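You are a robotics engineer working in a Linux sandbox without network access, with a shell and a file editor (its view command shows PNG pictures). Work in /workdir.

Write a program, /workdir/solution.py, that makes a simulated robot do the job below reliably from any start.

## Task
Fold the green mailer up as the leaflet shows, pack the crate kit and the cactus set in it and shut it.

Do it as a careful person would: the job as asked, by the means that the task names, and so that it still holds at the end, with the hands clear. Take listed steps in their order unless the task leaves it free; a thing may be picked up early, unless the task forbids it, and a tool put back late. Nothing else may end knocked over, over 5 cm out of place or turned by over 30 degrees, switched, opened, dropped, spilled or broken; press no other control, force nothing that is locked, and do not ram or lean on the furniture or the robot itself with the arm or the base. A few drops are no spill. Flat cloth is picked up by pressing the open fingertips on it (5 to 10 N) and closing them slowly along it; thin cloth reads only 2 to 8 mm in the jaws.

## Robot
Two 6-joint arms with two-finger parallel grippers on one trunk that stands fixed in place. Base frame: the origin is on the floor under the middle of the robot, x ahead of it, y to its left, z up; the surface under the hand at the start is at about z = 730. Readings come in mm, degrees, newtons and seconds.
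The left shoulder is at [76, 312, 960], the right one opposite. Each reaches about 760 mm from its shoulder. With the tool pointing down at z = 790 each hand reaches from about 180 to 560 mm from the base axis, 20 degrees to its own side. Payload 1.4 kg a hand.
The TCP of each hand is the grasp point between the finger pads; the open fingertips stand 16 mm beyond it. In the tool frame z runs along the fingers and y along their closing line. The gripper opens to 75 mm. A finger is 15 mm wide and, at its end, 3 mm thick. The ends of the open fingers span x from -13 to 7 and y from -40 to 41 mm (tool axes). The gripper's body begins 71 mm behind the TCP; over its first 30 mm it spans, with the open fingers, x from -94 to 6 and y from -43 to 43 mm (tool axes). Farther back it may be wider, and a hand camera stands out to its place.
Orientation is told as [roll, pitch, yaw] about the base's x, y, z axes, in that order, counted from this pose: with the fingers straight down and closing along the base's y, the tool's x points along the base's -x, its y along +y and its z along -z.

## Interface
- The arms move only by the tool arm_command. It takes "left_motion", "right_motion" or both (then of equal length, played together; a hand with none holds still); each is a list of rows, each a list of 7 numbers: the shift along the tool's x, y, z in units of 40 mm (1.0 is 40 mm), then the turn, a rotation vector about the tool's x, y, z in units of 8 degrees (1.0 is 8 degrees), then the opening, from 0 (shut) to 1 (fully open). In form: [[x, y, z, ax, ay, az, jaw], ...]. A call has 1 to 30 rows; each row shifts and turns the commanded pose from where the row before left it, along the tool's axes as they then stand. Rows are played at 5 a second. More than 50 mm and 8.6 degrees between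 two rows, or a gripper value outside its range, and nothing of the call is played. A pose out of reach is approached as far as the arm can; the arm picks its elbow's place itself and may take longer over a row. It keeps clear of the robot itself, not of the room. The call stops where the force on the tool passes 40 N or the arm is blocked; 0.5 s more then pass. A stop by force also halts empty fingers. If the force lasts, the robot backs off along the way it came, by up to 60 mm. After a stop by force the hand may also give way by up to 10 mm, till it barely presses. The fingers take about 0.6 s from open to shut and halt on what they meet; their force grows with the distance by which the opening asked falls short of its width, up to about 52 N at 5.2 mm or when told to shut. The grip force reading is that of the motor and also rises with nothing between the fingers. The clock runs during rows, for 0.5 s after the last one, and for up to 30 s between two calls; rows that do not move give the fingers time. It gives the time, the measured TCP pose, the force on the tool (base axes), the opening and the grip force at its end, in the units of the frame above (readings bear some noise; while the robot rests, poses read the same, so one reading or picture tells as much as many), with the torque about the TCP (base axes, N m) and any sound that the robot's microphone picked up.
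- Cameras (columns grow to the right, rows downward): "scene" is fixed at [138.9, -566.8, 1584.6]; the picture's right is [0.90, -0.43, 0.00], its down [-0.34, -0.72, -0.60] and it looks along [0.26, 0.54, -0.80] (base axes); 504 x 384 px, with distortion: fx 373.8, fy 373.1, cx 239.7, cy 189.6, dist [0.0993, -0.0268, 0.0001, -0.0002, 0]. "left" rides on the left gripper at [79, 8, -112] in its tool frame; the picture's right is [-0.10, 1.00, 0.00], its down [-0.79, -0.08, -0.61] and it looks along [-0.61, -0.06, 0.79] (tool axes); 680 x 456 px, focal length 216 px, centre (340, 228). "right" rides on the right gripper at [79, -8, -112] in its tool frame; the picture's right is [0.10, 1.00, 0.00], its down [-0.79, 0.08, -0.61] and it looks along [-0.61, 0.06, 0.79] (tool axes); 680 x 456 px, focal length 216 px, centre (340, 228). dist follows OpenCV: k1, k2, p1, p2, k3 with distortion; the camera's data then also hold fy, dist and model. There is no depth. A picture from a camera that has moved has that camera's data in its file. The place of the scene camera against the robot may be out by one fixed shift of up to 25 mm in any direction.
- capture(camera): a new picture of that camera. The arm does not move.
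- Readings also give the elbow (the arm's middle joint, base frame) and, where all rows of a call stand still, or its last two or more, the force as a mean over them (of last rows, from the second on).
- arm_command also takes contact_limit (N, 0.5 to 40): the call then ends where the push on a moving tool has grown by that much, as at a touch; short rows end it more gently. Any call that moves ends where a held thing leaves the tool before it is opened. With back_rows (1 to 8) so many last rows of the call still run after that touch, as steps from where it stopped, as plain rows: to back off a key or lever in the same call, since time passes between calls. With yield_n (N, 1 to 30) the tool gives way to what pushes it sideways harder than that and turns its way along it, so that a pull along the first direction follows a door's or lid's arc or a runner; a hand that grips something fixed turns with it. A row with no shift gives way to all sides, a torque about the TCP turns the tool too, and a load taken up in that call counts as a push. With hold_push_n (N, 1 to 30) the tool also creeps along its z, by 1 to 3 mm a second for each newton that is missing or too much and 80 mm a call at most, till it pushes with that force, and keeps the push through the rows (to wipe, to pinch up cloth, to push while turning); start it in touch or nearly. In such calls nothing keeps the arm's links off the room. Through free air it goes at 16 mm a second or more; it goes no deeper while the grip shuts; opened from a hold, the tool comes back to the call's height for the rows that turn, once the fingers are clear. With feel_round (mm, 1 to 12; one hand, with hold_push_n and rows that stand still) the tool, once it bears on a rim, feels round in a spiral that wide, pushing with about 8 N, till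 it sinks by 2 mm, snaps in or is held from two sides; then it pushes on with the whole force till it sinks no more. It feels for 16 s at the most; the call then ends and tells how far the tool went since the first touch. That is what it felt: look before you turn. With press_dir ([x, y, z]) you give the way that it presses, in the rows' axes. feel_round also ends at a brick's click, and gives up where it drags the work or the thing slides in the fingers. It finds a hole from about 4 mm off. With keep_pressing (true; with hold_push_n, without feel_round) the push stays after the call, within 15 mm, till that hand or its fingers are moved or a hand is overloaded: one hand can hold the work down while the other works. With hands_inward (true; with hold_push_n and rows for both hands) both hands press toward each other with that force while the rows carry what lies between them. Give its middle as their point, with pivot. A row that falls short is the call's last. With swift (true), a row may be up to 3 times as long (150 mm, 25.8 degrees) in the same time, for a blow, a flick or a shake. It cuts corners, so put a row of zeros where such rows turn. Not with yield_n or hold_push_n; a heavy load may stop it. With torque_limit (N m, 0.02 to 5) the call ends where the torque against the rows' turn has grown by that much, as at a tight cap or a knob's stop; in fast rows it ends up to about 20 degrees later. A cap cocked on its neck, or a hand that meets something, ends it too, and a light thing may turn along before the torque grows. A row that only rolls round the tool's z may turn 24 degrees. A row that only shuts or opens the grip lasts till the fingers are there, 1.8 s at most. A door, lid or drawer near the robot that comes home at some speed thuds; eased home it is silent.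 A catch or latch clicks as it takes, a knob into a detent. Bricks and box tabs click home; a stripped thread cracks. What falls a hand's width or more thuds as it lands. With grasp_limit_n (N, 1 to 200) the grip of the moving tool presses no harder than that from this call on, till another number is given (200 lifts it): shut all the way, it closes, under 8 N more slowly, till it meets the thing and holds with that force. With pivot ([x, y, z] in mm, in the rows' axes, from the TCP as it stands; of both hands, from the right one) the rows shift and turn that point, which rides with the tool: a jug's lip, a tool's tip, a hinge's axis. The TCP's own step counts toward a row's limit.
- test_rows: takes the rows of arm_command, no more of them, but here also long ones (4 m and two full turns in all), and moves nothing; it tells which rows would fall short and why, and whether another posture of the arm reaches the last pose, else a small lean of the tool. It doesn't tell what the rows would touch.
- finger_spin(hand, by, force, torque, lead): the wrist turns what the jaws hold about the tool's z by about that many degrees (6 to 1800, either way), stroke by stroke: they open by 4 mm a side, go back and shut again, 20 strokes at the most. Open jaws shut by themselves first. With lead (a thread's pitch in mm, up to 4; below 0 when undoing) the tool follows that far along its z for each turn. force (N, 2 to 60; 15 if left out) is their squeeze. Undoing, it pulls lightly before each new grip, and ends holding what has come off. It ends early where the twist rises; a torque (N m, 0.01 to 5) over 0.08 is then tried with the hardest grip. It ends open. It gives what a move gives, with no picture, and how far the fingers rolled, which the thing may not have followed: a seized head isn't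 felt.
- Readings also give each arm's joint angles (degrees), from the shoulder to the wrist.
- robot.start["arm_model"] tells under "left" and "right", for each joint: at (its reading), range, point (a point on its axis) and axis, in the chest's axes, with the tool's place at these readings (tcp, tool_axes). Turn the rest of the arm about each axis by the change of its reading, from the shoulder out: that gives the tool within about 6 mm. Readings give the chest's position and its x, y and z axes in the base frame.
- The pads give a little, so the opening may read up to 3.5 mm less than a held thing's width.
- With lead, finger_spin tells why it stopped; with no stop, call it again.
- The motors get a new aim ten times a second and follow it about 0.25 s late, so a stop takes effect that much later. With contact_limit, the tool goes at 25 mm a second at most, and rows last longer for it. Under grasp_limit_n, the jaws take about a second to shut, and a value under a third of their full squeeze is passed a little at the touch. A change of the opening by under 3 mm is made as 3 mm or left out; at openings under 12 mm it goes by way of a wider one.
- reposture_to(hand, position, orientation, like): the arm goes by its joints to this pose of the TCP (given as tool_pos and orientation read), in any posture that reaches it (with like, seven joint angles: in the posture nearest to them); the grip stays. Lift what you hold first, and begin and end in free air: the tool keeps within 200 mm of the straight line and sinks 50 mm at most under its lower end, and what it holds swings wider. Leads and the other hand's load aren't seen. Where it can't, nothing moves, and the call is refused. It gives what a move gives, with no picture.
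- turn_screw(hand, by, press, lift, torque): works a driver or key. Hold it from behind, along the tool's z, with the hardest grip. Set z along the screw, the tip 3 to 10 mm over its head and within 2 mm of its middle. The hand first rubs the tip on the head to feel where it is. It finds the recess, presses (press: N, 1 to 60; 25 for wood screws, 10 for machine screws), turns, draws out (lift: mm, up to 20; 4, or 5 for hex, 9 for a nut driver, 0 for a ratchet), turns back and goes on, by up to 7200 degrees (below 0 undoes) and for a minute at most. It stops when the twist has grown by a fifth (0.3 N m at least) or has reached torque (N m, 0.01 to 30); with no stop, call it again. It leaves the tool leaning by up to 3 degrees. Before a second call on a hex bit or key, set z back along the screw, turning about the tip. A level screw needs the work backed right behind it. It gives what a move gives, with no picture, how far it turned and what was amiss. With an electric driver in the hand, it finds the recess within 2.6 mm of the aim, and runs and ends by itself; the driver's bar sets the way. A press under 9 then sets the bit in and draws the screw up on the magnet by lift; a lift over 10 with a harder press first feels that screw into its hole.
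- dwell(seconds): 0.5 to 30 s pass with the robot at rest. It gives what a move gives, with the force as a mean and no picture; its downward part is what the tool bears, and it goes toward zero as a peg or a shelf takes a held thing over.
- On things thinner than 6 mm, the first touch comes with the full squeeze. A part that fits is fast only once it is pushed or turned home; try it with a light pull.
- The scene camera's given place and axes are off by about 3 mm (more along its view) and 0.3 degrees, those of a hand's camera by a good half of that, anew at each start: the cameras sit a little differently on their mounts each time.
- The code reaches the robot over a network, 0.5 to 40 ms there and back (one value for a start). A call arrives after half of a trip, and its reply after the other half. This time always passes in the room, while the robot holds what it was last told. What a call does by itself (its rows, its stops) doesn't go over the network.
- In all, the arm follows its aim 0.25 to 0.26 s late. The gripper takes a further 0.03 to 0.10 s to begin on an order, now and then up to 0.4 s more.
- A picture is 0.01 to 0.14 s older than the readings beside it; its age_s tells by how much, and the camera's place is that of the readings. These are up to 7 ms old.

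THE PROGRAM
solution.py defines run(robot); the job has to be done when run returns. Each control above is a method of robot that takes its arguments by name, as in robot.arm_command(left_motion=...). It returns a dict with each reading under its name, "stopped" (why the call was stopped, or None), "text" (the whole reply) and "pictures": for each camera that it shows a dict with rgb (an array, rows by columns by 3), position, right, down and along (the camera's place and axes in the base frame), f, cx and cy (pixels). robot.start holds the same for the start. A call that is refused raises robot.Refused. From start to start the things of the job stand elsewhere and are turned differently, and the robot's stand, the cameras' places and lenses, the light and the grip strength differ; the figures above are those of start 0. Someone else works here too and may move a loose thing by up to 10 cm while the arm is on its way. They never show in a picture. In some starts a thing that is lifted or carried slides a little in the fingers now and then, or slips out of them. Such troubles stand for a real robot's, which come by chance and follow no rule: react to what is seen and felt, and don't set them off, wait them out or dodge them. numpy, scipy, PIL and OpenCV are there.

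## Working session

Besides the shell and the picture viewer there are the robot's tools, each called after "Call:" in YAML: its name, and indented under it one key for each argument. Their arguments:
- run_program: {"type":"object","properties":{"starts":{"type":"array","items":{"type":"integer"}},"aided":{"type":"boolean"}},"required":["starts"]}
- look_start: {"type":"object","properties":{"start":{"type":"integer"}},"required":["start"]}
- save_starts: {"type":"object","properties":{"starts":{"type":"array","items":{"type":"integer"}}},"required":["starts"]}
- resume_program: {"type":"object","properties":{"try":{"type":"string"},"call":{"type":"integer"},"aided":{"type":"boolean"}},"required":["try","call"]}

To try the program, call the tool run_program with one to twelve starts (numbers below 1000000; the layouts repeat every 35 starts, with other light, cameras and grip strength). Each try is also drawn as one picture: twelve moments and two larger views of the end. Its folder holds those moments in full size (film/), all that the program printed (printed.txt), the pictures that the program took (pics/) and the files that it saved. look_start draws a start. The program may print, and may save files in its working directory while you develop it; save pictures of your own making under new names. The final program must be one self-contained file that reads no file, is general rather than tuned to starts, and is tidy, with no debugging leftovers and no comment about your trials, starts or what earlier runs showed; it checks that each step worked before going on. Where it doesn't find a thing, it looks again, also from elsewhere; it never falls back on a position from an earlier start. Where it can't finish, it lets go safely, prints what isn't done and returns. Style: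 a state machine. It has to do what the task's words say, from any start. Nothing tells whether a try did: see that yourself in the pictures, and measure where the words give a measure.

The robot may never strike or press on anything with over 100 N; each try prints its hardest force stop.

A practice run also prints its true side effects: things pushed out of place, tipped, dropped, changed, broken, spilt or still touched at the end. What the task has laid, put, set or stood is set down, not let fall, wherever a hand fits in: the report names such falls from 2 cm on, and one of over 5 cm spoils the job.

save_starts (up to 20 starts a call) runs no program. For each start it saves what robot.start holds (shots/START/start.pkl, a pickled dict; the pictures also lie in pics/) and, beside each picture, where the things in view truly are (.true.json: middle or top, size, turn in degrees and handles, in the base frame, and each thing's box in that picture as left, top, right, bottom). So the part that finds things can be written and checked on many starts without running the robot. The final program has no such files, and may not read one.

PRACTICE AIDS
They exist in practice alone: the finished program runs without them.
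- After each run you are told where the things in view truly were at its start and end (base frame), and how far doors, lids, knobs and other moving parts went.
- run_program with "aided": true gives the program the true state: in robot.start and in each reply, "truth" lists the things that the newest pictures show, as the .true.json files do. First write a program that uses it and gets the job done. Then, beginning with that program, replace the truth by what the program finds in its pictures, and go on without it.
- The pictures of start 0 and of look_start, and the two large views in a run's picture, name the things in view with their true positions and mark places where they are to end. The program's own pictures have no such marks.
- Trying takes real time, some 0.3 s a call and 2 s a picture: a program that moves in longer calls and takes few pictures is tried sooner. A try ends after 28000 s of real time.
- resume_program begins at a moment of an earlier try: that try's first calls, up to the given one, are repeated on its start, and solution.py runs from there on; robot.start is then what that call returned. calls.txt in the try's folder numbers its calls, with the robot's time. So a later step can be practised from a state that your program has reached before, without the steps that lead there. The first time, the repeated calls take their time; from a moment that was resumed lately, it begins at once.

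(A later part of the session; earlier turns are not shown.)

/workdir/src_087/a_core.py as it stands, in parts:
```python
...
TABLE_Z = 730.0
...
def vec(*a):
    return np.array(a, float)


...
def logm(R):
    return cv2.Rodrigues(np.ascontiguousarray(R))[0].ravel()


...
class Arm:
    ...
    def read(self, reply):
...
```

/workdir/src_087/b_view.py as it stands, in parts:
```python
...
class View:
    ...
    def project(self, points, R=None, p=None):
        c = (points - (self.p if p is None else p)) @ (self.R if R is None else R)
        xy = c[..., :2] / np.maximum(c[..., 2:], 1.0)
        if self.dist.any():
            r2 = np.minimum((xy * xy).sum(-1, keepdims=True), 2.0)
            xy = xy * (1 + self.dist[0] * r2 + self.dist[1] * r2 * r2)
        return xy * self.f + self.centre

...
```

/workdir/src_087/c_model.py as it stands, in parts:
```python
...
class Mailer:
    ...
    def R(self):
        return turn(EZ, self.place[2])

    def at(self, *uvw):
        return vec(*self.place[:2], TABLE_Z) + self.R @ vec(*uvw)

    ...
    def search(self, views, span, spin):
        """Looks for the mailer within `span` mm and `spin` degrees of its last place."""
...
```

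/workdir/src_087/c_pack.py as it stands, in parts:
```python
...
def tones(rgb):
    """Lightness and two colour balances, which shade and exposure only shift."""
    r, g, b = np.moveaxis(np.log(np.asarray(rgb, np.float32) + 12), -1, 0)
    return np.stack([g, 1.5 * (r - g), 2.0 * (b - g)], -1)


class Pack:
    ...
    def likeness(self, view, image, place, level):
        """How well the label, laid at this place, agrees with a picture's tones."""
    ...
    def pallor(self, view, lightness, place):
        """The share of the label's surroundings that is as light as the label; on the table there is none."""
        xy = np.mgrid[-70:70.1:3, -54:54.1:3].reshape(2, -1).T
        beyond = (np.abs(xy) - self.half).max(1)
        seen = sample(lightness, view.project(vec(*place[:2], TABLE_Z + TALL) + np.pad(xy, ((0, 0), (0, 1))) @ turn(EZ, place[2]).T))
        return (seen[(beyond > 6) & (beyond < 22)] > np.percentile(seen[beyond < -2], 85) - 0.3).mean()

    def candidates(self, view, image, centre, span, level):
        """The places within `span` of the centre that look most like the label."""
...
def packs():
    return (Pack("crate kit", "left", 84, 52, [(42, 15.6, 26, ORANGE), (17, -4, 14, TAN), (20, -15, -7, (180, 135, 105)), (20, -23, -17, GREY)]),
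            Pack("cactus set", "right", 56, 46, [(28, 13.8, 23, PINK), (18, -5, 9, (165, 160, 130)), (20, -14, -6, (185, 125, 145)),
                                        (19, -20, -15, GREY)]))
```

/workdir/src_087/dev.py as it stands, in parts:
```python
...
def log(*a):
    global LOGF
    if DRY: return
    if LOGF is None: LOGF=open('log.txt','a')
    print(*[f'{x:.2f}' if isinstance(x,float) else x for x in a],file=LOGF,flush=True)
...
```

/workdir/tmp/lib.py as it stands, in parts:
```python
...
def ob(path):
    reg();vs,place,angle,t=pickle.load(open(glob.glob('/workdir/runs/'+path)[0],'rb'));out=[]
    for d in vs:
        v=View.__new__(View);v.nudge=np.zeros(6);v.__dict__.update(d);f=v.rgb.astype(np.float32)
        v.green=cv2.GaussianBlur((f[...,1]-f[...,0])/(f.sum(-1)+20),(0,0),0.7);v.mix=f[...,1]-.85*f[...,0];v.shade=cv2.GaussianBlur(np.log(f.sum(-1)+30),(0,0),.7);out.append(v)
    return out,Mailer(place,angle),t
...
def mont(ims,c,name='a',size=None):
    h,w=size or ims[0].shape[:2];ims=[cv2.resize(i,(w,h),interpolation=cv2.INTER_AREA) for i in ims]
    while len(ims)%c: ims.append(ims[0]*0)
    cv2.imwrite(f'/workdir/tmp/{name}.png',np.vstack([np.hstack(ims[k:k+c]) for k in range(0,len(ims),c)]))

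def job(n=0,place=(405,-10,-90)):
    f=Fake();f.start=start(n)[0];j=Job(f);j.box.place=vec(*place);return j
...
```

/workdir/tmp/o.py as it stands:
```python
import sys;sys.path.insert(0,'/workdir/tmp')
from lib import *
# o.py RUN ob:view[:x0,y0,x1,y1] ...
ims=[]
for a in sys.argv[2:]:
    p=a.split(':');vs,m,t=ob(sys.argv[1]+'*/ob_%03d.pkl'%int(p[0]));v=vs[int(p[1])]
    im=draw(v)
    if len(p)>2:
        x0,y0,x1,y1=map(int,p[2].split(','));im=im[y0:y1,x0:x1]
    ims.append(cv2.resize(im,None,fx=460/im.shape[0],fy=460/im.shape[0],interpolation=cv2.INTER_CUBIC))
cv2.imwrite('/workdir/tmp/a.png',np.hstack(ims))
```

```bash
cd /workdir && cat src/g_5.py; sed -n '/CK s1 /,/CK s2/p;/CK s14/,/CK s15/p' runs/088_start219/log.txt | cut -c1-200 | head -64
```

```text
    def spot(self, pack, hand, centre, span, level=TABLE_Z):
        """Tells whether the hand's camera shows the pack near a place."""
        view = self.rig.look(hand.side)
        found = pack.find(view, centre, span, level)
        note("pack", pack.name[:4], np.round(pack.scores[:2], 2).tolist(), pack.place, self.rig.robot.truth.get(pack.name, {}).get("centre"), self.rig.robot.truth.get(pack.name, {}).get("yaw"), views=[view], job=None)
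        return found

    def seek(self, pack):
        """Searches the table from both sides for a pack; gives the hand on its side, or None."""
        for hand in self.pair(pack.side):
            s = hand.arm.sign
            for x, y, pitch, jaw, centre in SEARCHES:
                hand.go(*hand.rise(120), Way(vec(x, y * s, 900), from_rpy(0, pitch, 0), jaw=jaw, joints=True), free=True)
                if self.spot(pack, hand, vec(*centre) * (1, s), 240):
                    pack.side = "left" if pack.place[1] > self.box.place[1] else "right"
                    if pack.side != hand.side:
                        hand.park()
                    return self.pair(pack.side)[0]
            hand.park()
        return None

    @staticmethod
    def pack_grip(hand, yaw):
        """Tool axes that lean to the hand's own side and close across a pack turned by `yaw`."""
        return turn(EZ, yaw) @ (hand.flip[:, None] * lean(0, PACK_ROLL, 90) * vec(1, hand.flip[0], 1))

    def grip_for(self, pack, hand, chosen=None):
        """The tool axes with which the hand best takes the pack by two sides, or None; a grip once chosen is preferred."""
        def room(R):
            u, v, w = self.box.local(pack.at(z=7) + BODY @ R.T).T
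            from_walls = np.max([np.abs(u) - HALF_U, np.abs(v) - HALF_V, w - 60], 0)
            from_lid = np.maximum(np.abs(u) - WING_U - 50, np.abs(v - HALF_V) - 14)
            apart = np.minimum(from_walls, from_lid).min() if self.locked else 99
            reach = min(hand.arm.reach(pack.at(z=z), R) for z in (5, 90))
            same = chosen is not None and R[:, 0] @ chosen[:, 0] > 0.85
            return min(reach - 7, apart - 10) > -4 * same, same, min(apart, 25), reach

        for askew in ((0,), (-9, 9)):
            best = max((self.pack_grip(hand, pack.place[2] + yaw + off)
                        for yaw in range(0, 360, 180 if pack.half[0] > 30 else 90) for off in askew), key=room)
            if room(best)[0]:
                return best
        return None

    def pull_near(self, pack, hand):
        """Has a close look at a far pack and drags it nearer under the fingertips; tells whether it was there."""
        arm, expected, press = hand.arm, pack.at(z=TALL), 7.0
        eye = expected + 55 * unit((arm.points[0] - expected) * (1, 1, 0)) + 80 * EZ
        R = arm.reaching(eye, -10)
        if R is None:
            raise Trouble("the %s lies out of reach" % pack.name)
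        hand.go(*hand.rise(90), Way(eye, R, jaw=1, joints=True), free=True)
        if not self.spot(pack, hand, expected, 110):
            return False
        top = pack.at(z=TALL)
        if np.linalg.norm(top - expected) > 35:
            return True
        way = vec(495, arm.sign * np.clip(abs(top[1]), NEAREST_Y, 260), top[2]) - top
        # the fingertips slip on the pack, so they set out from beyond its middle
        spots = [top - beyond * unit(way) for beyond in (12, 4, -4)]
        first, R = next(((p, R) for p in spots for R in [arm.reaching(p, -10)] if R is not None), (None, None))
        if R is None:
            raise Trouble("the %s lies out of reach" % pack.name)
        first, way = first + heel(R) * EZ, way * min(1.1, 75 / np.linalg.norm(way))
        hand.go(Way(first + 20 * EZ, R, jaw=0.3, speed=15), free=True)
        self.rig.settle(hand.side, within=1.5)
        hand.go(Way(first, speed=6), Way(push=(0, 0, -press), rows=3))
        rep("on top", hand)
        on_top = arm.pose()[0][2] > first[2] - 11
        if on_top:
            hand.go(Way(first + way, push=(*(0.2 * press * unit(way)[:2]), -press), speed=8), Way(rows=2))
        rep("pulled", hand)
        here = np.r_[arm.pose()[0][:2], first[2]]
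        hand.go(Way(here, push=NO_PUSH, rows=3), Way(here + 70 * EZ, speed=15), free=True)
        pack.place[:2] += 0.87 * (here - first)[:2]
        return on_top

    def give_way(self, pack, hand):
        """Keeps the standing mailer so far to the side of a pack that the hand has room."""
        s = hand.arm.sign
        most = min(0.0, max(s * pack.place[1], NEAREST_Y) - ELBOW_ROOM)
        self.shift_to(self.home + EY * s * np.clip(s * self.box.place[1], NEAREST_Y - ELBOW_ROOM, most))

    def take(self, pack, hand):
        """Picks up a pack that has been seen on the table; gives the hand that holds it."""
        seen, R = True, None
        for _ in range(14):
            hand = hand if seen else self.seek(pack)
            if hand is None:
                raise Trouble("the %s is not in sight" % pack.name)
            if len(self.locked) == 2:
                self.give_way(pack, hand)
            R, expected = self.grip_for(pack, hand, R), pack.at()
            if R is None:
                seen = self.pull_near(pack, hand)
                continue
            hand.go(*hand.rise(90), Way(pack.at(z=90), R, jaw=1, joints=True), Way(pack.at(z=55), speed=15), free=True)
            seen = self.spot(pack, hand, expected, 75)
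            held = self.grip_for(pack, hand, R)
            if not seen or held is None or np.linalg.norm(pack.at() - expected) > 25 or held[:, 0] @ R[:, 0] < 0.85:
                continue
            width = 2 * pack.half[int(abs(held[:, 1] @ (pack.at(1) - pack.at())) < 0.7)]
            hand.go(Way(pack.at(z=28), held, speed=8), free=True)
            self.rig.settle(hand.side, within=1.5)
            hand.go(Way(pack.at(z=7), speed=6), Way(jaw=0, rows=7), grasp_limit_n=18)
            rep("gripped", hand)
            if abs(hand.arm.gap - width) < 5:
                self.set_down = hand, [Way(pack.at(z=45), held, joints=True), Way(pack.at(z=7), speed=8)]
                hand.go(Way(pack.at(z=45), speed=10), free=True, carrying=True)
                return hand
            hand.go(Way(jaw=1, rows=3), *hand.rise(90))
            seen = False
        raise Trouble("the %s cannot be picked up" % pack.name)

    def in_way(self, pack):
        return pack.place[0] < 500 and abs(pack.place[1]) < 290

    def set_aside(self, pack):
        """Finds a pack and, if it lies where the mailer is worked on, sets it farther back."""
        hand = self.seek(pack)
        if hand is None:
            raise Trouble("the %s is not in sight" % pack.name)
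        y = pack.place[1]
        others = [other.at() for other in self.packs if other is not pack and other.place is not None]
        spots = [vec(ahead, hand.arm.sign * aside, TABLE_Z) for ahead in (525, 545) for aside in np.linspace(max(abs(y) - 10, 175), 170, 4)]
        spots = [p for p in spots if not self.box.covers(p, 58) and all(np.linalg.norm(p - other) > 110 for other in others)]
        if self.in_way(pack) and spots:
            hand = self.take(pack, hand)
            hand.go(Way(spots[0] + 45 * EZ, self.pack_grip(hand, 30 * hand.arm.sign - 90), speed=15), free=True, carrying=True)
            self.rig.settle(hand.side, within=1.5)
            hand.go(Way(spots[0] + 6 * EZ, speed=6), Way(rows=2), Way(jaw=1, rows=4), Way(spots[0] + 70 * EZ, speed=12))
            self.set_down, pack.place[:2] = None, spots[0][:2]
        hand.park()

    def clear_way(self):
        for pack in self.packs:
            self.set_aside(pack)

    def keep_clear(self):
        """Sets aside a pack that the last pictures show to have come in the way."""
        for pack, view in [(pack, view) for pack in self.packs for view in self.views if view.arm]:
            if pack.find(view, (400, 200 * view.arm.sign), 110) and self.in_way(pack) and pack.place[0] < 485:
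                note("in the way", pack.name, pack.place)
                pack.side = view.arm.side
                self.set_aside(pack)

    def put_in(self, pack, hand, level):
        """Sets the pack that the hand holds down in the middle of the box."""
        R, width, aside = lean(11, PACK_ROLL, 90), hand.arm.gap, np.clip(hand.where()[0], 215, 250)
        hand.go(hand.to(vec(aside, -15, 55), R, joints=True), free=True, carrying=True)
        self.set_down = hand, [hand.to(vec(aside, -15, 85), speed=15), hand.to(vec(aside, -15, 12), speed=8)]
        hand.go(hand.to(vec(170, -25, 90), speed=20), free=True, carrying=True)
        if self.observe([*HANDS, "scene"], {"lid": (-15, 25)}) < LIKELY:
            raise Trouble("the mailer is not in sight")
        if abs(hand.arm.gap - width) > 5:
            raise Trouble("the %s slipped from the fingers" % pack.name)
        hand.go(hand.to(vec(0, -5, 85), speed=15), free=True, carrying=True)
        self.set_down = None
        self.rig.settle(hand.side, within=1.5)
        rep("over", hand)
        hand.go(hand.to(vec(0, 0, level + 30), speed=8), hand.to(vec(0, 1, level + 15), speed=5), hand.to(rows=2))
        rep("down", hand)
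        hand.go(hand.to(gap=width + 6, rows=4), hand.to(vec(12, -2, 70), speed=10))

    def stow(self, pack):
        """Puts a pack in the box, if it lies on the table, and makes sure that it is in there."""
        hand, level = self.seek(pack), CARD + TALL * len(self.packed)
        if hand:
            hand = self.take(pack, hand)
            self.put_in(pack, hand, level)
        viewer, R = hand or self.pair(pack.side)[0], lean(11, PACK_ROLL, 90)
        viewer.go(*viewer.travel(vec(30, -12, 100), R, OPEN, 70 if hand else 120), free=True)
        found = self.spot(pack, viewer, self.box.at(0, 0, 0), 45, TABLE_Z + level)
        viewer.park()
        if not found and (not hand or self.seek(pack)):
            raise Trouble("the %s is not in the mailer" % pack.name)
        self.packed.append(pack)
CK s1 clear the way call 44 t 67 04:31 cpu 7
46 pack crat [0.83, 0.71] [576.2 117.2 185.4] [593.0, 117.0, 738.0] -174.00
50 pack cact [0.79, 0.46] [ 624.2 -239.2  202.9] [641.0, -234.0, 738.0] -157.00
CK s2 slide the blank into place call 52 t 82 04:32 cpu 9
CK s14 pack the cactus set call 395 t 851 05:00 cpu 59
397 pack cact [0.92, 0.46] [ 625.  -239.2  203. ] [641.0, -234.0, 738.0] -157.00
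403 took r:(15,-50,29) e(0,-1,-0) F(-1,1,0) g2 ::  |417,-56,-92 tilt 1
411 seen lrs 0.83 [405.   -2.2 -90.3]  ::  |416,1,-90
413 pack cact [0.65, 0.36] [ 625.  -239.2  203. ] [641.0, -234.0, 738.0] -157.00
415 pack cact [0.39, 0.14] [ 625.  -239.2  203. ] [641.0, -234.0, 738.0] -157.00
417 pack cact [0.95, 0.49] [ 625.9 -237.3  202.7] [641.0, -234.0, 738.0] -157.00
419 pack cact [0.46, 0.19] [ 625.9 -237.3  202.7] [641.0, -234.0, 738.0] -157.00
421 pack cact [0.38, 0.16] [ 625.9 -237.3  202.7] [641.0, -234.0, 738.0] -157.00
423 pack cact [0.95, 0.49] [ 625.3 -238.   202.3] [641.0, -234.0, 738.0] -157.00
425 pack cact [0.51, 0.43] [ 625.3 -238.   202.3] [641.0, -234.0, 738.0] -157.00
427 pack cact [0.41, 0.15] [ 625.3 -238.   202.3] [641.0, -234.0, 738.0] -157.00
429 pack cact [0.94, 0.48] [ 625.6 -237.6  202.5] [641.0, -234.0, 738.0] -157.00
431 pack cact [0.44, 0.19] [ 625.6 -237.6  202.5] [641.0, -234.0, 738.0] -157.00
433 pack cact [0.4, 0.15] [ 625.6 -237.6  202.5] [641.0, -234.0, 738.0] -157.00
435 pack cact [0.95, 0.49] [ 625.9 -237.6  202.4] [641.0, -234.0, 738.0] -157.00
437 pack cact [0.44, 0.21] [ 625.9 -237.6  202.4] [641.0, -234.0, 738.0] -157.00
439 pack cact [0.38, 0.15] [ 625.9 -237.6  202.4] [641.0, -234.0, 738.0] -157.00
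441 pack cact [0.95, 0.49] [ 625.9 -237.2  202.5] [641.0, -234.0, 738.0] -157.00
443 pack cact [0.44, 0.19] [ 625.9 -237.2  202.5] [641.0, -234.0, 738.0] -157.00
445 pack cact [0.39, 0.16] [ 625.9 -237.2  202.5] [641.0, -234.0, 738.0] -157.00
447 pack cact [0.95, 0.49] [ 625.6 -237.5  202.6] [641.0, -234.0, 738.0] -157.00
449 pack cact [0.45, 0.2] [ 625.6 -237.5  202.6] [641.0, -234.0, 738.0] -157.00
451 pack cact [0.42, 0.15] [ 625.6 -237.5  202.6] [641.0, -234.0, 738.0] -157.00
453 pack cact [0.95, 0.48] [ 625.5 -237.   202.3] [641.0, -234.0, 738.0] -157.00
455 pack cact [0.51, 0.44] [ 625.5 -237.   202.3] [641.0, -234.0, 738.0] -157.00
457 pack cact [0.4, 0.16] [ 625.5 -237.   202.3] [641.0, -234.0, 738.0] -157.00
459 pack cact [0.95, 0.49] [ 625.9 -237.9  202.4] [641.0, -234.0, 738.0] -157.00
461 pack cact [0.45, 0.19] [ 625.9 -237.9  202.4] [641.0, -234.0, 738.0] -157.00
463 pack cact [0.38, 0.15] [ 625.9 -237.9  202.4] [641.0, -234.0, 738.0] -157.00
465 pack cact [0.95, 0.49] [ 625.6 -237.1  202.3] [641.0, -234.0, 738.0] -157.00
467 pack cact [0.44, 0.19] [ 625.6 -237.1  202.3] [641.0, -234.0, 738.0] -157.00
469 pack cact [0.39, 0.15] [ 625.6 -237.1  202.3] [641.0, -234.0, 738.0] -157.00
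471 pack cact [0.95, 0.49] [ 626.1 -237.8  202.1] [641.0, -234.0, 738.0] -157.00
473 pack cact [0.45, 0.19] [ 626.1 -237.8  202.1] [641.0, -234.0, 738.0] -157.00
475 pack cact [0.42, 0.16] [ 626.1 -237.8  202.1] [641.0, -234.0, 738.0] -157.00
477 pack cact [0.95, 0.48] [ 624.9 -237.6  202.4] [641.0, -234.0, 738.0] -157.00
479 pack cact [0.58, 0.37] [ 624.9 -237.6  202.4] [641.0, -234.0, 738.0] -157.00
481 pack cact [0.41, 0.16] [ 624.9 -237.6  202.4] [641.0, -234.0, 738.0] -157.00
483 pack cact [0.95, 0.49] [ 624.8 -237.6  202.6] [641.0, -234.0, 738.0] -157.00
485 pack cact [0.59, 0.37] [ 624.8 -237.6  202.6] [641.0, -234.0, 738.0] -157.00
487 pack cact [0.43, 0.33] [ 624.8 -237.6  202.6] [641.0, -234.0, 738.0] -157.00
489 pack cact [0.95, 0.48] [ 626.4 -237.5  202.5] [641.0, -234.0, 738.0] -157.00
491 pack cact [0.44, 0.19] [ 626.4 -237.5  202.5] [641.0, -234.0, 738.0] -157.00
MISHAP the cactus set cannot be picked up ['stow', 'take']
CK r500 RETRY the cactus set cannot be picked up call 500 t 995 05:03 cpu 87
503 seen lrs 0.83 [405.5  -2.7 -90.3] lid~4 ::  |416,1,-90
505 pack cact [0.92, 0.46] [ 624.9 -238.7  202.8] [641.0, -234.0, 738.0] -157.00
507 pack cact [0.46, 0.18] [ 624.9 -238.7  202.8] [641.0, -234.0, 738.0] -157.00
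509 pack cact [0.43, 0.32] [ 624.9 -238.7  202.8] [641.0, -234.0, 738.0] -157.00
511 pack cact [0.95, 0.48] [ 626.1 -237.8  202.3] [641.0, -234.0, 738.0] -157.00
513 pack cact [0.52, 0.43] [ 626.1 -237.8  202.3] [641.0, -234.0, 738.0] -157.00
515 pack cact [0.41, 0.3] [ 626.1 -237.8  202.3] [641.0, -234.0, 738.0] -157.00
517 pack cact [0.95, 0.48] [ 625.4 -237.8  202.7] [641.0, -234.0, 738.0] -157.00
519 pack cact [0.45, 0.21] [ 625.4 -237.8  202.7] [641.0, -234.0, 738.0] -157.00
521 pack cact [0.49, 0.34] [ 625.4 -237.8  202.7] [641.0, -234.0, 738.0] -157.00
523 pack cact [0.95, 0.49] [ 626.  -237.4  202.7] [641.0, -234.0, 738.0] -157.00
525 pack cact [0.45, 0.19] [ 626.  -237.4  202.7] [641.0, -234.0, 738.0] -157.00
527 pack cact [0.49, 0.34] [ 626.  -237.4  202.7] [641.0, -234.0, 738.0] -157.00
529 pack cact [0.95, 0.48] [ 625.6 -237.5  202.2] [641.0, -234.0, 738.0] -157.00
```

```bash
cd /workdir && python3 tmp/o.py 088_start219 417:0 419:0; cat src/c_pack.py
```

```text
# ---------------------------------------------------------------- the two things to pack
TALL = 17.0
WHITE, WOOD, TAN, GREY = (205, 200, 190), (100, 72, 52), (175, 150, 95), (150, 145, 138)
ORANGE, PINK = (160, 78, 34), (170, 52, 105)


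def tones(rgb):
    """Lightness and two colour balances, which shade and exposure only shift."""
    r, g, b = np.moveaxis(np.log(np.asarray(rgb, np.float32) + 12), -1, 0)
    return np.stack([g, 1.5 * (r - g), 2.0 * (b - g)], -1)


class Pack:
    """A flat carton, known by its label: patches (half width, from, to, colour) on white."""

    def __init__(self, name, side, length, width, patches):
        self.name, self.side, self.half, self.patches = name, side, vec(length, width) / 2, patches
        self.place, self.level = None, TABLE_Z

    def at(self, x=0.0, y=0.0, z=0.0):
        return vec(*self.place[:2], self.level + z) + turn(EZ, self.place[2]) @ vec(x, y, 0)

    def label(self, xy, slant, level):
        """The tones seen at points of the top's plane along rays of this slant, and which points count."""
        top, *sides = ((np.abs(xy + k * TALL * slant) < self.half).all(-1) for k in (0, 0.3, 0.6, 0.95))
        side = np.any(sides, axis=0)
        rgb = np.where(top[..., None], WHITE, np.where(side[..., None], 0.6 * vec(*self.patches[0][3]), WOOD))
        for half, low, high, colour in self.patches:
            rgb[(np.abs(xy[..., 0]) < half) & (xy[..., 1] > low) & (xy[..., 1] < high)] = colour
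        near = (np.abs(xy) < self.half + 7).all(-1)
        return tones(rgb), near if level == TABLE_Z else near & (top | side)

    def likeness(self, view, image, place, level):
        """How well the label, laid at this place, agrees with a picture's tones."""
        xy = np.mgrid[-49:49.1:1.5, -33:33.1:1.5].reshape(2, -1).T
        middle, R = vec(*place[:2], level + TALL), turn(EZ, place[2])
        ray = (middle - view.p) @ R
        drawn, near = self.label(xy, ray[:2] / -ray[2], level)
        uv = view.project(middle + np.pad(xy[near], ((0, 0), (0, 1))) @ R.T)
        weight = sample(view.free, uv)[:, None] + 1e-6
        a, b = (x - (x * weight).sum(0) / weight.sum() for x in (drawn[near], np.stack([sample(c, uv) for c in image], -1)))
        return (a * b * weight).sum() / np.sqrt((a * a * weight).sum() * (b * b * weight).sum() + 1e-9) * min(1.0, weight.mean() / 0.6)

    def pallor(self, view, lightness, place):
        """The share of the label's surroundings that is as light as the label; on the table there is none."""
        xy = np.mgrid[-70:70.1:3, -54:54.1:3].reshape(2, -1).T
        beyond = (np.abs(xy) - self.half).max(1)
        seen = sample(lightness, view.project(vec(*place[:2], TABLE_Z + TALL) + np.pad(xy, ((0, 0), (0, 1))) @ turn(EZ, place[2]).T))
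        return (seen[(beyond > 6) & (beyond < 22)] > np.percentile(seen[beyond < -2], 85) - 0.3).mean()

    def candidates(self, view, image, centre, span, level):
        """The places within `span` of the centre that look most like the label."""
        ks = np.arange(-span - 57, span + 58, 3.0)
        grid = np.stack(np.meshgrid(centre[0] + ks, centre[1] + ks, [level + TALL], indexing="ij"), -1)[:, :, 0]
        uv = view.project(grid)
        flat = np.stack([cv2.GaussianBlur(sample(c, uv), (0, 0), 0.7) for c in image], -1)
        best, yaws = np.zeros(flat.shape[:2]), np.zeros(flat.shape[:2])
        for yaw in range(0, 360, 10):
            drawn, near = self.label(np.moveaxis(np.mgrid[-57:58:3, -57:58:3], 0, -1) @ turn(EZ, yaw)[:2, :2], np.zeros(2), level)
            near = near.astype(np.float32)
            drawn = (drawn - drawn[near > 0].mean(0)) * near[..., None]
            spread = cv2.filter2D((flat ** 2).sum(-1), -1, near) - (cv2.filter2D(flat, -1, near) ** 2).sum(-1) / near.sum()
            score = sum(cv2.filter2D(flat[..., c], -1, drawn[..., c]) for c in range(3))
            score /= np.sqrt((drawn ** 2).sum() * (np.maximum(spread, 0) + 0.03 * near.sum()))
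            yaws[score > best] = yaw
            best = np.maximum(best, score)
        best *= (sample(view.free, uv) > 0.5) * np.pad(np.ones((len(ks) - 38,) * 2), 19)
        peaks = np.argwhere((best == cv2.dilate(best, np.ones((11, 11)))) & (best > 0.3))
        return [vec(*grid[i, j, :2], yaws[i, j]) for i, j in sorted(peaks, key=lambda p: -best[tuple(p)])[:4]]

    def lay_at(self, place):
        """Whether it was last seen about at this place."""
        return self.place is not None and np.hypot(*(place - self.place)[:2]) < 20 and abs(wrap(place[2] - self.place[2])) < 15

    def find(self, view, centre, span, level=TABLE_Z):
        """Looks for the label near a place; keeps and tells whether it is found."""
        image = [cv2.GaussianBlur(np.ascontiguousarray(c), (0, 0), 0.6) for c in np.moveaxis(tones(view.rgb), -1, 0)]

        def refine(first):
            return minimize(lambda place: -self.likeness(view, image, place, level), first, method="Nelder-Mead",
                            options={"initial_simplex": first + 4 * np.eye(4, 3, -1), "xatol": 0.2, "fatol": 0.002})

        fits = [refine(first) for first in self.candidates(view, image, centre, span, level)]
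        # a coloured side face can pass for the label's strip, so each fit is also tried half a turn round
        fits += [refine(fit.x + turn(EZ, fit.x[2]) @ vec(0, -9, 180)) for fit in fits if -fit.fun > 0.5]
        scores = [-fit.fun - 0.5 * (level == TABLE_Z and self.pallor(view, image[0], fit.x)) + 0.13 * self.lay_at(fit.x) for fit in fits]
        self.scores = sorted(scores)[::-1]
        if not fits or max(scores) < (0.7 if level == TABLE_Z else 0.62):
            return False
        self.place, self.level = fits[np.argmax(scores)].x, level
        return True


PACK_ROLL = 20.0  # the hand's lean as it holds a pack
NEAREST_Y, ELBOW_ROOM = 160.0, 230.0  # a pack is picked up at least so far to the side of the robot, and of the mailer


def packs():
    return (Pack("crate kit", "left", 84, 52, [(42, 15.6, 26, ORANGE), (17, -4, 14, TAN), (20, -15, -7, (180, 135, 105)), (20, -23, -17, GREY)]),
            Pack("cactus set", "right", 56, 46, [(28, 13.8, 23, PINK), (18, -5, 9, (165, 160, 130)), (20, -14, -6, (185, 125, 145)),
                                        (19, -20, -15, GREY)]))
```

View /workdir/tmp/a.png

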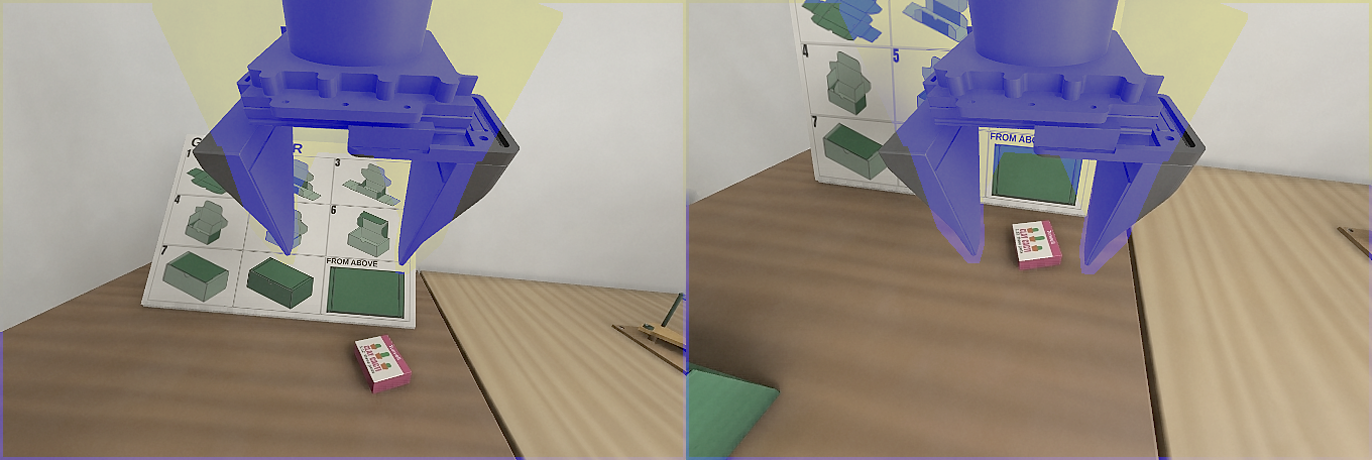

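```bash
cd /workdir && cat > tmp/p1.py <<'EOF'
import sys;sys.path.insert(0,'/workdir/tmp')
from lib import *
for n in (417,419,413,425):
    vs,m,t=ob('088_start219/ob_%d.pkl'%n);v=vs[0];p=packs()[1];p.place=vec(625,-238,202.5)
    image = [cv2.GaussianBlur(np.ascontiguousarray(c), (0, 0), 0.6) for c in np.moveaxis(tones(v.rgb), -1, 0)]
    print(n,v.p,v.project(p.at(z=17)[None]))
    for c in p.candidates(v,image,p.at(),110,TABLE_Z)+[p.place]:
        f=minimize(lambda place: -p.likeness(v, image, place, TABLE_Z), c, method="Nelder-Mead",options={"initial_simplex": c + 4 * np.eye(4, 3, -1), "xatol": 0.2, "fatol": 0.002})
        print('  ',c,f.x,round(-f.fun,2),round(p.pallor(v,image[0],f.x),2))
EOF
python3 tmp/p1.py
```

```text
417 [ 421.1 -195.4  961.2] [[301.1 102.4]]
   [ 626. -237.  200.] [ 625.9 -237.4  202.7] 0.84 0.04
   [ 575. -252.  290.] [ 576.3 -253.9  293.5] 0.28 0.87
   [ 635. -273.   20.] [ 639.3 -276.6   20. ] 0.49 0.9
   [ 593. -201.  210.] [ 596.7 -199.1  203.3] 0.24 0.91
   [ 625.  -238.   202.5] [ 625.8 -237.4  202.5] 0.84 0.04
419 [ 473.4 -260.1  939.9] [[336.1 188.4]]
   [ 677. -234.  200.] [ 669.2 -235.8  200.9] 0.6 0.02
   [ 620. -255.  300.] [ 617.9 -252.9  294.2] 0.3 0.96
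   [ 668. -276.   10.] [ 675.1 -279.2   13.8] 0.51 0.77
   [ 695. -267.   20.] [ 697.  -270.1   22.9] 0.57 0.76
   [ 625.  -238.   202.5] [ 660.  -236.4  135.7] 0.44 0.09
413 [ 472.3 -263.8  938.5] [[339.4 192.8]]
   [ 665. -234.  200.] [ 658.8 -236.5  201.5] 0.65 0.0
   [ 611. -258.  300.] [ 606.4 -251.6  290.4] 0.32 0.96
   [ 656. -279.   10.] [ 664.1 -280.9   14.8] 0.49 0.77
   [ 680. -270.   20.] [ 682.9 -272.7   24.6] 0.54 0.75
   [ 625.  -238.   202.5] [ 654.  -236.1  173.7] 0.46 0.03
425 [ 475.9 -261.   941. ] [[336.8 184. ]]
   [ 692. -231.  200.] [ 694.  -229.6  200.6] 0.48 0.1
   [ 662. -240.  110.] [ 665.9 -239.6  110.9] 0.55 0.07
   [ 629. -255.  300.] [ 625.1 -249.2  288.3] 0.31 0.95
   [ 677. -276.   10.] [ 686.4 -277.3   19.4] 0.53 0.77
   [ 625.  -238.   202.5] [ 674.9 -235.4  195.9] 0.57 0.08
```

```bash
cd /workdir && cat src/b_view.py | head -75; sed -n '416,421p' runs/088_start219/calls.txt; ls runs/088_start219/pics | wc -l
```

```text
# ---------------------------------------------------------------- pictures
class View:
    """A picture with its camera; a hand's camera is placed by the arm's calibration."""

    def __init__(self, name, picture, arms, mend=None):
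        self.name = name
        self.rgb = np.asarray(picture["rgb"])
        self.f = vec(picture["f"], picture.get("fy", picture["f"]))
        self.centre = vec(picture["cx"], picture["cy"])
        self.dist = np.asarray(picture.get("dist", np.zeros(5)), float)
        u, _, vt = np.linalg.svd(np.column_stack([picture[k] for k in ("right", "down", "along")]))
        self.R, self.p = u @ vt, np.array(picture["position"], float)
        self.arm = arm = arms.get(name)
        if arm is not None:
            tcp, tool = arm.read_pose
            self.mount = tool.T @ self.R, tool.T @ (self.p - tcp)
            self.q, self.way = arm.q.copy(), arm.way.copy()
            self.torque = arm.weight_torque(self.q)
            self.R, self.p = self.placed(arm.cal)
        elif mend is not None:
            self.R, self.p = mend[0] @ self.R, self.p + mend[1]
        self.nudge = np.zeros(6)
        self.free = self.unhidden(arms)
        f = self.rgb.astype(np.float32)
        self.green = cv2.GaussianBlur((f[..., 1] - f[..., 0]) / (f.sum(-1) + 20), (0, 0), 0.7)
        self.mix = f[..., 1] - 0.85 * f[..., 0]
        self.shade = cv2.GaussianBlur(np.log(f.sum(-1) + 30), (0, 0), 0.7)

    def placed(self, cal):
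        tcp, tool = self.arm.fk(self.q + self.arm.slack(self.q, self.way, cal, self.torque))
        return tool @ rotv(np.radians(cal[9:12])) @ self.mount[0], tcp + tool @ (self.mount[1] + cal[6:9])

    def mend(self, nudge):
        """Shifts (mm) and turns (degrees) the camera by `nudge` from where it was placed."""
        step, self.nudge = nudge - self.nudge, nudge
        self.R, self.p = rotv(np.radians(step[3:])) @ self.R, self.p + step[:3]

    def unhidden(self, arms):
        """1 where the robot itself does not hide the scene."""
        mask = np.ones(self.rgb.shape[:2], np.uint8)
        for arm in arms.values():
            for hull in arm.hulls(whole=arm is not self.arm):
                hull = hull[(hull - self.p) @ self.R[:, 2] > 8]
                if len(hull) > 2:
                    uv = np.clip(self.project(hull), -3000, 3000).astype(np.int32)
                    cv2.fillConvexPoly(mask, cv2.convexHull(uv), 0)
        return cv2.erode(mask, np.ones((7, 7), np.uint8), borderValue=0).astype(np.float32)

    def project(self, points, R=None, p=None):
        c = (points - (self.p if p is None else p)) @ (self.R if R is None else R)
        xy = c[..., :2] / np.maximum(c[..., 2:], 1.0)
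        if self.dist.any():
            r2 = np.minimum((xy * xy).sum(-1, keepdims=True), 2.0)
            xy = xy * (1 + self.dist[0] * r2 + self.dist[1] * r2 * r2)
        return xy * self.f + self.centre

    def rays(self, uv):
        seen = xy = (uv - self.centre) / self.f
        for _ in range(4 * self.dist.any()):
            r2 = np.minimum((xy * xy).sum(-1, keepdims=True), 2.0)
            xy = seen / (1 + self.dist[0] * r2 + self.dist[1] * r2 * r2)
        return np.concatenate([xy, np.ones_like(xy[..., :1])], -1) @ self.R.T

    def on_plane(self, uv, z):
        rays = self.rays(uv)
        return self.p + rays * ((z - self.p[2]) / np.minimum(rays[..., 2:], -1e-3))

    def edges(self, uv, normal, reach):
        """Pixels along each normal to where the green ends, and whether it does."""
        s = np.arange(-reach - 3, reach + 3.01, 0.5)
        line = uv[:, None] + s[None, :, None] * normal[:, None]
        g = sample(self.green, line)
        before, after = g[:, :-12], np.minimum.reduce([g[:, k:len(s) - 12 + k] for k in (8, 10, 12)])
416 885.5 s arm_command
417 885.5 s capture
418 888.0 s arm_command
419 888.0 s capture
420 891.1 s arm_command
421 891.1 s capture
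522
```

```bash
cd /workdir && cat > tmp/p1.py <<'EOF'
import sys;sys.path.insert(0,'/workdir/tmp')
from lib import *
j=job();arm=j.right.arm
for n in (417,419,413,425,431,415):
    vs,m,t=ob('088_start219/ob_%d.pkl'%n);v=vs[0]
    print(n,v.p,v.R[:,2].round(3)*100,'mount',v.mount[1],np.degrees(logm(v.mount[0])),'q',v.q,v.way)
print(arm.limits.T)
EOF
python3 tmp/p1.py; ls runs/088_start219/pics | sed -n '150,175p' | tr '\n' ' '
```

```text
417 [ 421.1 -195.4  961.2] [ 95.4   5.8 -29.5] mount [  78.2   -7.5 -112.7] [-30.5 -27.7  81.1] q [15.  31.3 83.  28.4 98.9 15.3] [ 1.  1. -1. -1.  1.  1.]
419 [ 473.4 -260.1  939.9] [ 74.   13.7 -65.9] mount [  78.5   -7.4 -112.9] [-30.4 -27.8  81.1] q [ 6.8 65.3 33.7 67.  90.8  3.2] [-1.  1. -1.  1. -1. -1.]
413 [ 472.3 -263.8  938.5] [ 73.4  13.3 -66.6] mount [  79.    -7.7 -112.7] [-30.4 -27.7  81.1] q [ 6.5 65.5 33.8 67.3 90.9  3.3] [ 1.  1. -1.  1.  1.  1.]
425 [ 475.9 -261.   941. ] [ 74.6  14.  -65.2] mount [  78.7   -7.5 -112.6] [-30.5 -27.7  81. ] q [ 6.6 66.3 31.3 67.9 90.6  3.2] [-1.  1. -1.  1. -1. -1.]
431 [ 473.9 -258.1  939.5] [ 74.3  13.8 -65.5] mount [  78.5   -7.7 -113.2] [-30.5 -27.7  81.1] q [ 7.  65.4 33.5 66.8 90.9  3.5] [-1.  1. -1.  1. -1. -1.]
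415 [ 337.  -235.6  999.3] [ 82.3   5.6 -56.5] mount [  78.5   -7.8 -112.7] [-30.5 -27.7  81.1] q [11.3 21.2 92.5 45.7 94.3 13.4] [ 1. -1.  1. -1.  1.  1.]
[[-148.  -88.    2.  -88.    2. -118.]
 [ 173.  118.  175.   88.  178.  118.]]
415_left.png 416_right.json 416_right.png 417_scene.json 417_scene.png 419_left.json 419_left.png 428_left.json 428_left.png 429_right.json 429_right.png 430_scene.json 430_scene.png 435_left.json 435_left.png 438_left.json 438_left.png 439_right.json 439_right.png 440_scene.json 440_scene.png 442_right.json 442_right.png 454_left.json 454_left.png 455_right.json 
```

```bash
cd /workdir && cat > tmp/p1.py <<'EOF'
import sys;sys.path.insert(0,'/workdir/tmp')
from lib import *
ims=[]
for n in (413,419,425,431):
    vs,m,t=ob('088_start219/ob_%d.pkl'%n);v=vs[0];p=packs()[1];p.place=vec(625,-238,202.5)
    im=(255*(v.rgb[...,::-1]/255.)**.7).astype(np.uint8).copy()
    cv2.polylines(im,[v.project(np.array([p.at(a*28,b*23,17) for a,b in((1,1),(1,-1),(-1,-1),(-1,1))])).astype(np.int32)],True,(0,255,255))
    ims.append(im[::-1,::-1][90:400,150:500].copy())
mont(ims,4)
EOF
python3 tmp/p1.py; grep -h age_s runs/088_start219/pics/4[2-6]*right.json | head; cat runs/088_start219/pics/442_right.json
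```

```text
{"position": [199.9, -383.3, 1027.9], "right": [-0.0479, 0.9984, -0.0293], "down": [0.7643, 0.0556, 0.6425], "along": [0.6431, 0.0084, -0.7657], "f": 215.8, "cx": 340.0, "cy": 228.0, "age_s": 0.042}
{"position": [199.7, -383.2, 1028.0], "right": [-0.0474, 0.9984, -0.0297], "down": [0.7642, 0.0555, 0.6426], "along": [0.6432, 0.0078, -0.7656], "f": 215.8, "cx": 340.0, "cy": 228.0, "age_s": 0.017}
{"position": [345.3, -226.6, 997.1], "right": [-0.0383, 0.9991, -0.017], "down": [0.5208, 0.0345, 0.853], "along": [0.8528, 0.0239, -0.5217], "f": 215.8, "cx": 340.0, "cy": 228.0, "age_s": 0.032}
{"position": [199.7, -383.3, 1028.1], "right": [-0.0474, 0.9985, -0.0283], "down": [0.7642, 0.0545, 0.6427], "along": [0.6432, 0.0087, -0.7656], "f": 215.8, "cx": 340.0, "cy": 228.0, "age_s": 0.017}
{"position": [478.9, -253.5, 936.6], "right": [-0.1481, 0.9887, -0.026], "down": [0.619, 0.1131, 0.7772], "along": [0.7714, 0.099, -0.6286], "f": 215.8, "cx": 340.0, "cy": 228.0, "age_s": 0.03}
{"position": [346.9, -225.4, 999.2], "right": [-0.0416, 0.9989, -0.0226], "down": [0.5191, 0.0409, 0.8538], "along": [0.8537, 0.0237, -0.5202], "f": 215.8, "cx": 340.0, "cy": 228.0, "age_s": 0.025}
{"position": [431.6, -183.5, 962.9], "right": [-0.0316, 0.9993, -0.0206], "down": [0.2416, 0.0277, 0.97], "along": [0.9699, 0.0257, -0.2423], "f": 215.8, "cx": 340.0, "cy": 228.0, "age_s": 0.033}
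{"position": [480.1, -251.3, 937.7], "right": [-0.1536, 0.9878, -0.0256], "down": [0.6105, 0.1151, 0.7836], "along": [0.777, 0.1048, -0.6208], "f": 215.8, "cx": 340.0, "cy": 228.0, "age_s": 0.042}
{"position": [345.3, -226.7, 1000.1], "right": [-0.0435, 0.9989, -0.0168], "down": [0.5193, 0.037, 0.8537], "along": [0.8535, 0.0285, -0.5204], "f": 215.8, "cx": 340.0, "cy": 228.0, "age_s": 0.031}
{"position": [432.4, -183.0, 963.4], "right": [-0.0319, 0.9993, -0.0202], "down": [0.2406, 0.0273, 0.9703], "along": [0.9701, 0.0261, -0.2413], "f": 215.8, "cx": 340.0, "cy": 228.0, "age_s": 0.026}
{"position": [345.3, -226.6, 997.1], "right": [-0.0383, 0.9991, -0.017], "down": [0.5208, 0.0345, 0.853], "along": [0.8528, 0.0239, -0.5217], "f": 215.8, "cx": 340.0, "cy": 228.0, "age_s": 0.032}
```

View /workdir/tmp/a.png

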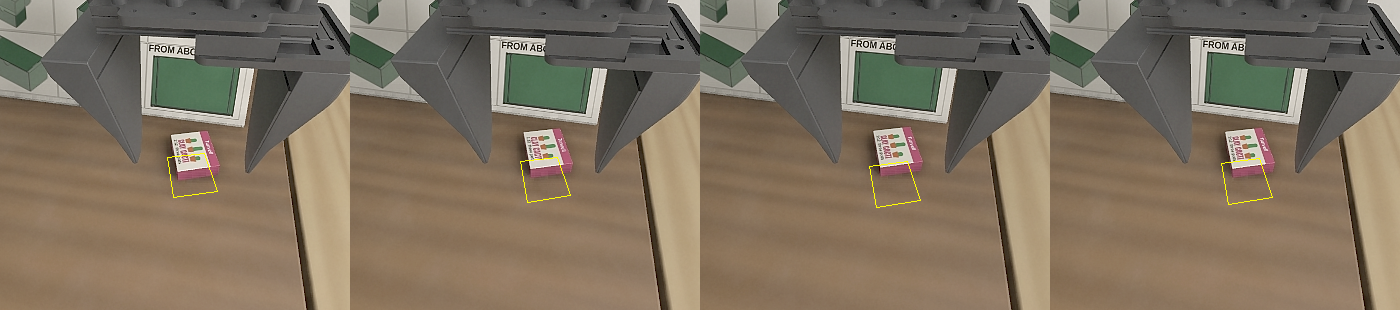

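```bash
cd /workdir && cat > tmp/p1.py <<'EOF'
import sys,re;sys.path.insert(0,'/workdir/tmp')
from lib import *
for f in sorted(glob.glob('/workdir/runs/08[0-8]_start*/log.txt')):
    L=open(f).read().split('\n');run=f.split('/')[-2]
    for i,l in enumerate(L):
        if ' on top ' in l:
            pk=[x for x in L[:i] if ' pack c' in x][-2:]
            n=int(pk[1].split()[0])
            try: vs,m,t=ob(run+'/ob_%03d.pkl'%n)
            except Exception as e: continue
            print(run,vs[0].q.round(),[re.sub(r'\s+',' ',x.split('] ',1)[1].split(']')[0]) for x in pk],pk[1].split('[')[1][:4],re.search(r'e\(.*?\)',l)[0])
EOF
python3 tmp/p1.py | head -40; sed -n '/CK s14/,$p' runs/088_start219/log.txt | grep -v " pack c" | head -20 | cut -c1-200
```

```text
082_start142 [ 6. 54. 52. 54. 89. -0.] ['[614.8 238.5 76.6', '[619.6 238.9 76.6'] 0.85 e(1,-14,-19)
082_start142 [ 3. 52. 60. 37. 89. -0.] ['[663.6 265.5 77.4', '[667.3 265.3 77.3'] 0.86 e(0,-3,-3)
082_start142 [ 4. 61. 37. 71. 89. -0.] ['[574.8 260.3 79.6', '[578.7 260.1 79.4'] 0.85 e(-0,-1,-4)
082_start144 [14. 50. 63. 37. 92.  3.] ['[646.8 159.3 128.7', '[648.6 159.2 129. '] 0.85 e(-1,-4,-5)
082_start150 [16. 51. 57. 41. 92.  2.] ['[624.6 169. 261. ', '[628.7 167.9 262.2'] 0.83 e(0,-5,-7)
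082_start150 [17. 54. 51. 50. 91.  2.] ['[606.6 170.3 263.3', '[613.3 168.6 263. '] 0.83 e(1,-8,-9)
082_start150 [-3. 49. 67. 30. 91.  2.] ['[ 684.4 -312.4 318.7', '[ 684.9 -314.6 319.6'] 0.85 e(1,-4,-4)
082_start158 [13. 55. 52. 48. 91.  2.] ['[ 634.4 -172.8 63.3', '[ 637.8 -170.2 63.5'] 0.88 e(1,-2,-3)
082_start160 [ 6. 51. 61. 42. 92.  2.] ['[656.3 199.1 28.7', '[658.9 198.7 28.9'] 0.86 e(2,-5,-4)
082_start167 [ 3. 54. 53. 42. 91. -3.] ['[ 647.8 -284.9 115. ', '[ 649.6 -287. 115. '] 0.84 e(-1,-5,-6)
082_start171 [-0. 57. 48. 57. 89.  5.] ['[626.3 292.4 92.6', '[629. 294.4 89.1'] 0.85 e(1,-4,-3)
082_start171 [17. 52. 66. 21. 89. -3.] ['[ 687.3 -113.4 45.3', '[ 687.5 -111.3 45.5'] 0.87 e(0,-3,-6)
083_start177 [ 6. 61. 42. 66. 89. -0.] ['[617. 241.1 77.4', '[619.1 241.5 76.7'] 0.86 e(-1,-3,-4)
083_start177 [11. 60. 47. 46. 88. -3.] ['[ 671.6 -181.1 325.1', '[ 673. -181.4 324.6'] 0.84 e(-0,-3,-7)
083_start177 [11. 62. 40. 65. 88. -3.] ['[ 673. -181.4 324.6', '[ 616.4 -187.6 323.5'] 0.83 e(1,-3,-6)
083_start184 [ 7. 60. 45. 58. 91.  3.] ['[ 632.2 -239.3 201.8', '[ 611. -241.2 201.9'] 0.75 e(1,-5,-4)
083_start189 [ 9. 62. 44. 54. 91. -2.] ['[678.1 186.9 284.2', '[678.3 188.2 284.1'] 0.83 e(-0,-7,-5)
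083_start189 [11. 60. 44. 70. 92. -1.] ['[608. 186.7 104.5', '[603.6 191.6 284.7'] 0.73 e(1,-4,-4)
083_start189 [13. 64. 38. 59. 89.  2.] ['[ 657.5 -172. 97.8', '[ 661.4 -171.9 98.7'] 0.83 e(1,-4,-3)
083_start195 [ 6. 61. 43. 60. 91.  2.] ['[655.5 205.7 29.4', '[651.8 207.1 29.6'] 0.82 e(-1,-5,-4)
083_start198 [20. 62. 41. 62. 89. -1.] ['[603.4 92.3 179.3', '[612.8 92.4 181.9'] 0.82 e(1,-4,-5)
083_start202 [17. 62. 41. 50. 85. -3.] ['[656.3 93.1 109.8', '[660.5 90.6 109.7'] 0.82 e(2,-6,-8)
083_start202 [17. 67. 31. 71. 86. -2.] ['[660.5 90.6 109.7', '[615.5 114.3 290.3'] 0.82 e(0,-4,-5)
083_start202 [ 3. 61. 42. 57. 91. -3.] ['[ 643.1 -286.5 114.2', '[ 673.8 -287.2 116.4'] 0.78 e(-2,-5,-9)
083_start206 [-0. 62. 41. 68. 90.  5.] ['[620.3 292.1 97.3', '[629.8 292.2 89.1'] 0.84 e(2,-4,-4)
083_start206 [17. 62. 45. 42. 89. -3.] ['[ 683.8 -114.2 46. ', '[ 688.5 -112.4 45.7'] 0.88 e(1,-3,-6)
083_start206 [17. 65. 35. 64. 89. -3.] ['[ 688.5 -112.4 45.7', '[ 644.6 -123.3 46. '] 0.87 e(1,-5,-6)
083_start207 [10. 64. 37. 62. 92.  0.] ['[ 661.5 -202.9 334.5', '[ 649. -206.9 332.9'] 0.8, e(1,-4,-3)
083_start207 [10. 58. 48. 62. 92.  0.] ['[ 627. -204.3 337.8', '[ 629.4 -204.6 335.5'] 0.82 e(2,-3,-3)
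088_start212 [ 6. 62. 40. 67. 89. -0.] ['[618.6 238.4 76.2', '[619.7 239.1 77.1'] 0.98 e(1,-3,-4)
088_start212 [11. 59. 48. 46. 88. -3.] ['[ 670.2 -183.7 324.6', '[ 675. -182.6 324.3'] 0.98 e(2,-4,-5)
088_start212 [12. 62. 40. 66. 88. -3.] ['[ 675. -182.6 324.3', '[ 621.2 -185.6 324.6'] 0.96 e(1,-4,-5)
088_start241 [-0. 63. 38. 70. 89.  5.] ['[624.1 291.2 95.5', '[630.1 292.1 88.9'] 0.95 e(-0,-3,-3)
088_start241 [17. 62. 44. 42. 88. -4.] ['[ 685.3 -115. 45.8', '[ 688.5 -115. 46.2'] 1.0, e(0,-6,-8)
088_start241 [17. 63. 38. 62. 89. -4.] ['[ 688.5 -115. 46.2', '[ 638. -130.4 44.1'] 0.99 e(-1,-5,-7)
088_start242 [10. 64. 38. 61. 91.  0.] ['[ 661.1 -201.6 334. ', '[ 661.5 -203.1 333.9'] 0.99 e(1,-10,-3)
088_start242 [10. 64. 37. 61. 92. -0.] ['[ 661.5 -198.5 338.8', '[ 658.7 -199.7 338.1'] 0.98 e(1,-3,-3)
CK s14 pack the cactus set call 395 t 851 05:00 cpu 59
403 took r:(15,-50,29) e(0,-1,-0) F(-1,1,0) g2 ::  |417,-56,-92 tilt 1
411 seen lrs 0.83 [405.   -2.2 -90.3]  ::  |416,1,-90
MISHAP the cactus set cannot be picked up ['stow', 'take']
CK r500 RETRY the cactus set cannot be picked up call 500 t 995 05:03 cpu 87
503 seen lrs 0.83 [405.5  -2.7 -90.3] lid~4 ::  |416,1,-90
MISHAP the right hand cannot reach [ 572. -243.  850.] ['stow', 'take', 'seek']
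CK r558 RETRY the right hand cannot reach [ 572. -243.  850.] call 558 t 1068 05:05 cpu 102
561 seen lrs 0.83 [405.4  -2.6 -90.3] lid~4 ::  |416,1,-90
MISHAP the cactus set cannot be picked up ['stow', 'take']
CK r652 RETRY the cactus set cannot be picked up call 652 t 1190 05:09 cpu 129
655 seen lrs 0.83 [403.1  -2.6 -90.6] lid~4 ::  |416,1,-90
MISHAP the right hand cannot reach [ 573. -242.  850.] ['stow', 'take', 'seek']
CK r680 RETRY the right hand cannot reach [ 573. -242.  850.] call 680 t 1223 05:10 cpu 135
683 seen lrs 0.83 [404.7  -2.7 -90.4] lid~4 ::  |416,1,-90
MISHAP the right hand cannot reach [ 573. -242.  850.] ['stow', 'take', 'seek']
CK r732 RETRY the right hand cannot reach [ 573. -242.  850.] call 732 t 1288 05:11 cpu 148
GAVE UP pack the cactus set
CK s15 fold the tuck call 732 t 1288 05:11 cpu 148
734 seen l 0.90 [403.7  -1.3 -90.5] lid~3 tuck~-3 ::  |416,1,-90
```

```bash
cd /workdir && cat > tmp/p1.py <<'EOF'
import sys;sys.path.insert(0,'/workdir/tmp')
from lib import *
ims=[]
for n in (397,417,419):
    vs,m,t=ob('088_start219/ob_%d.pkl'%n);v=vs[0]
    xs,ys=np.arange(800,380,-1.),np.arange(100,-400,-1.)
    g=np.stack(np.meshgrid(xs,ys,[TABLE_Z],indexing='ij'),-1)[:,:,0];uv=v.project(g).astype(np.float32)
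    im=cv2.remap((255*(v.rgb[...,::-1]/255.)**.7).astype(np.uint8),uv[...,0],uv[...,1],cv2.INTER_LINEAR)
    im[::50]=(0,255,255);im[:,::50]=(0,255,255);ims.append(im)
    print(m.place)
mont(ims,3)
EOF
python3 tmp/p1.py; grep -n "^ *#" runs/088_start219/log.txt | tail -5
```

```text
[402.7 -58.1 -92. ]
[405.   -2.2 -90.3]
[405.   -2.2 -90.3]
33:   # 113 ["left hand out of reach, approached as far as the arm can: row 1 (row 1: the arm can't take that pose from this posture; short by 0.0 mm and 6.0 degree"]
74:   # 291 ['heard: click']
91:   # 345 ['heard: click']
314:   # 878 ['stopped in row 4 (right hand): the arm was blocked; the commanded pose is now the measured one']
```

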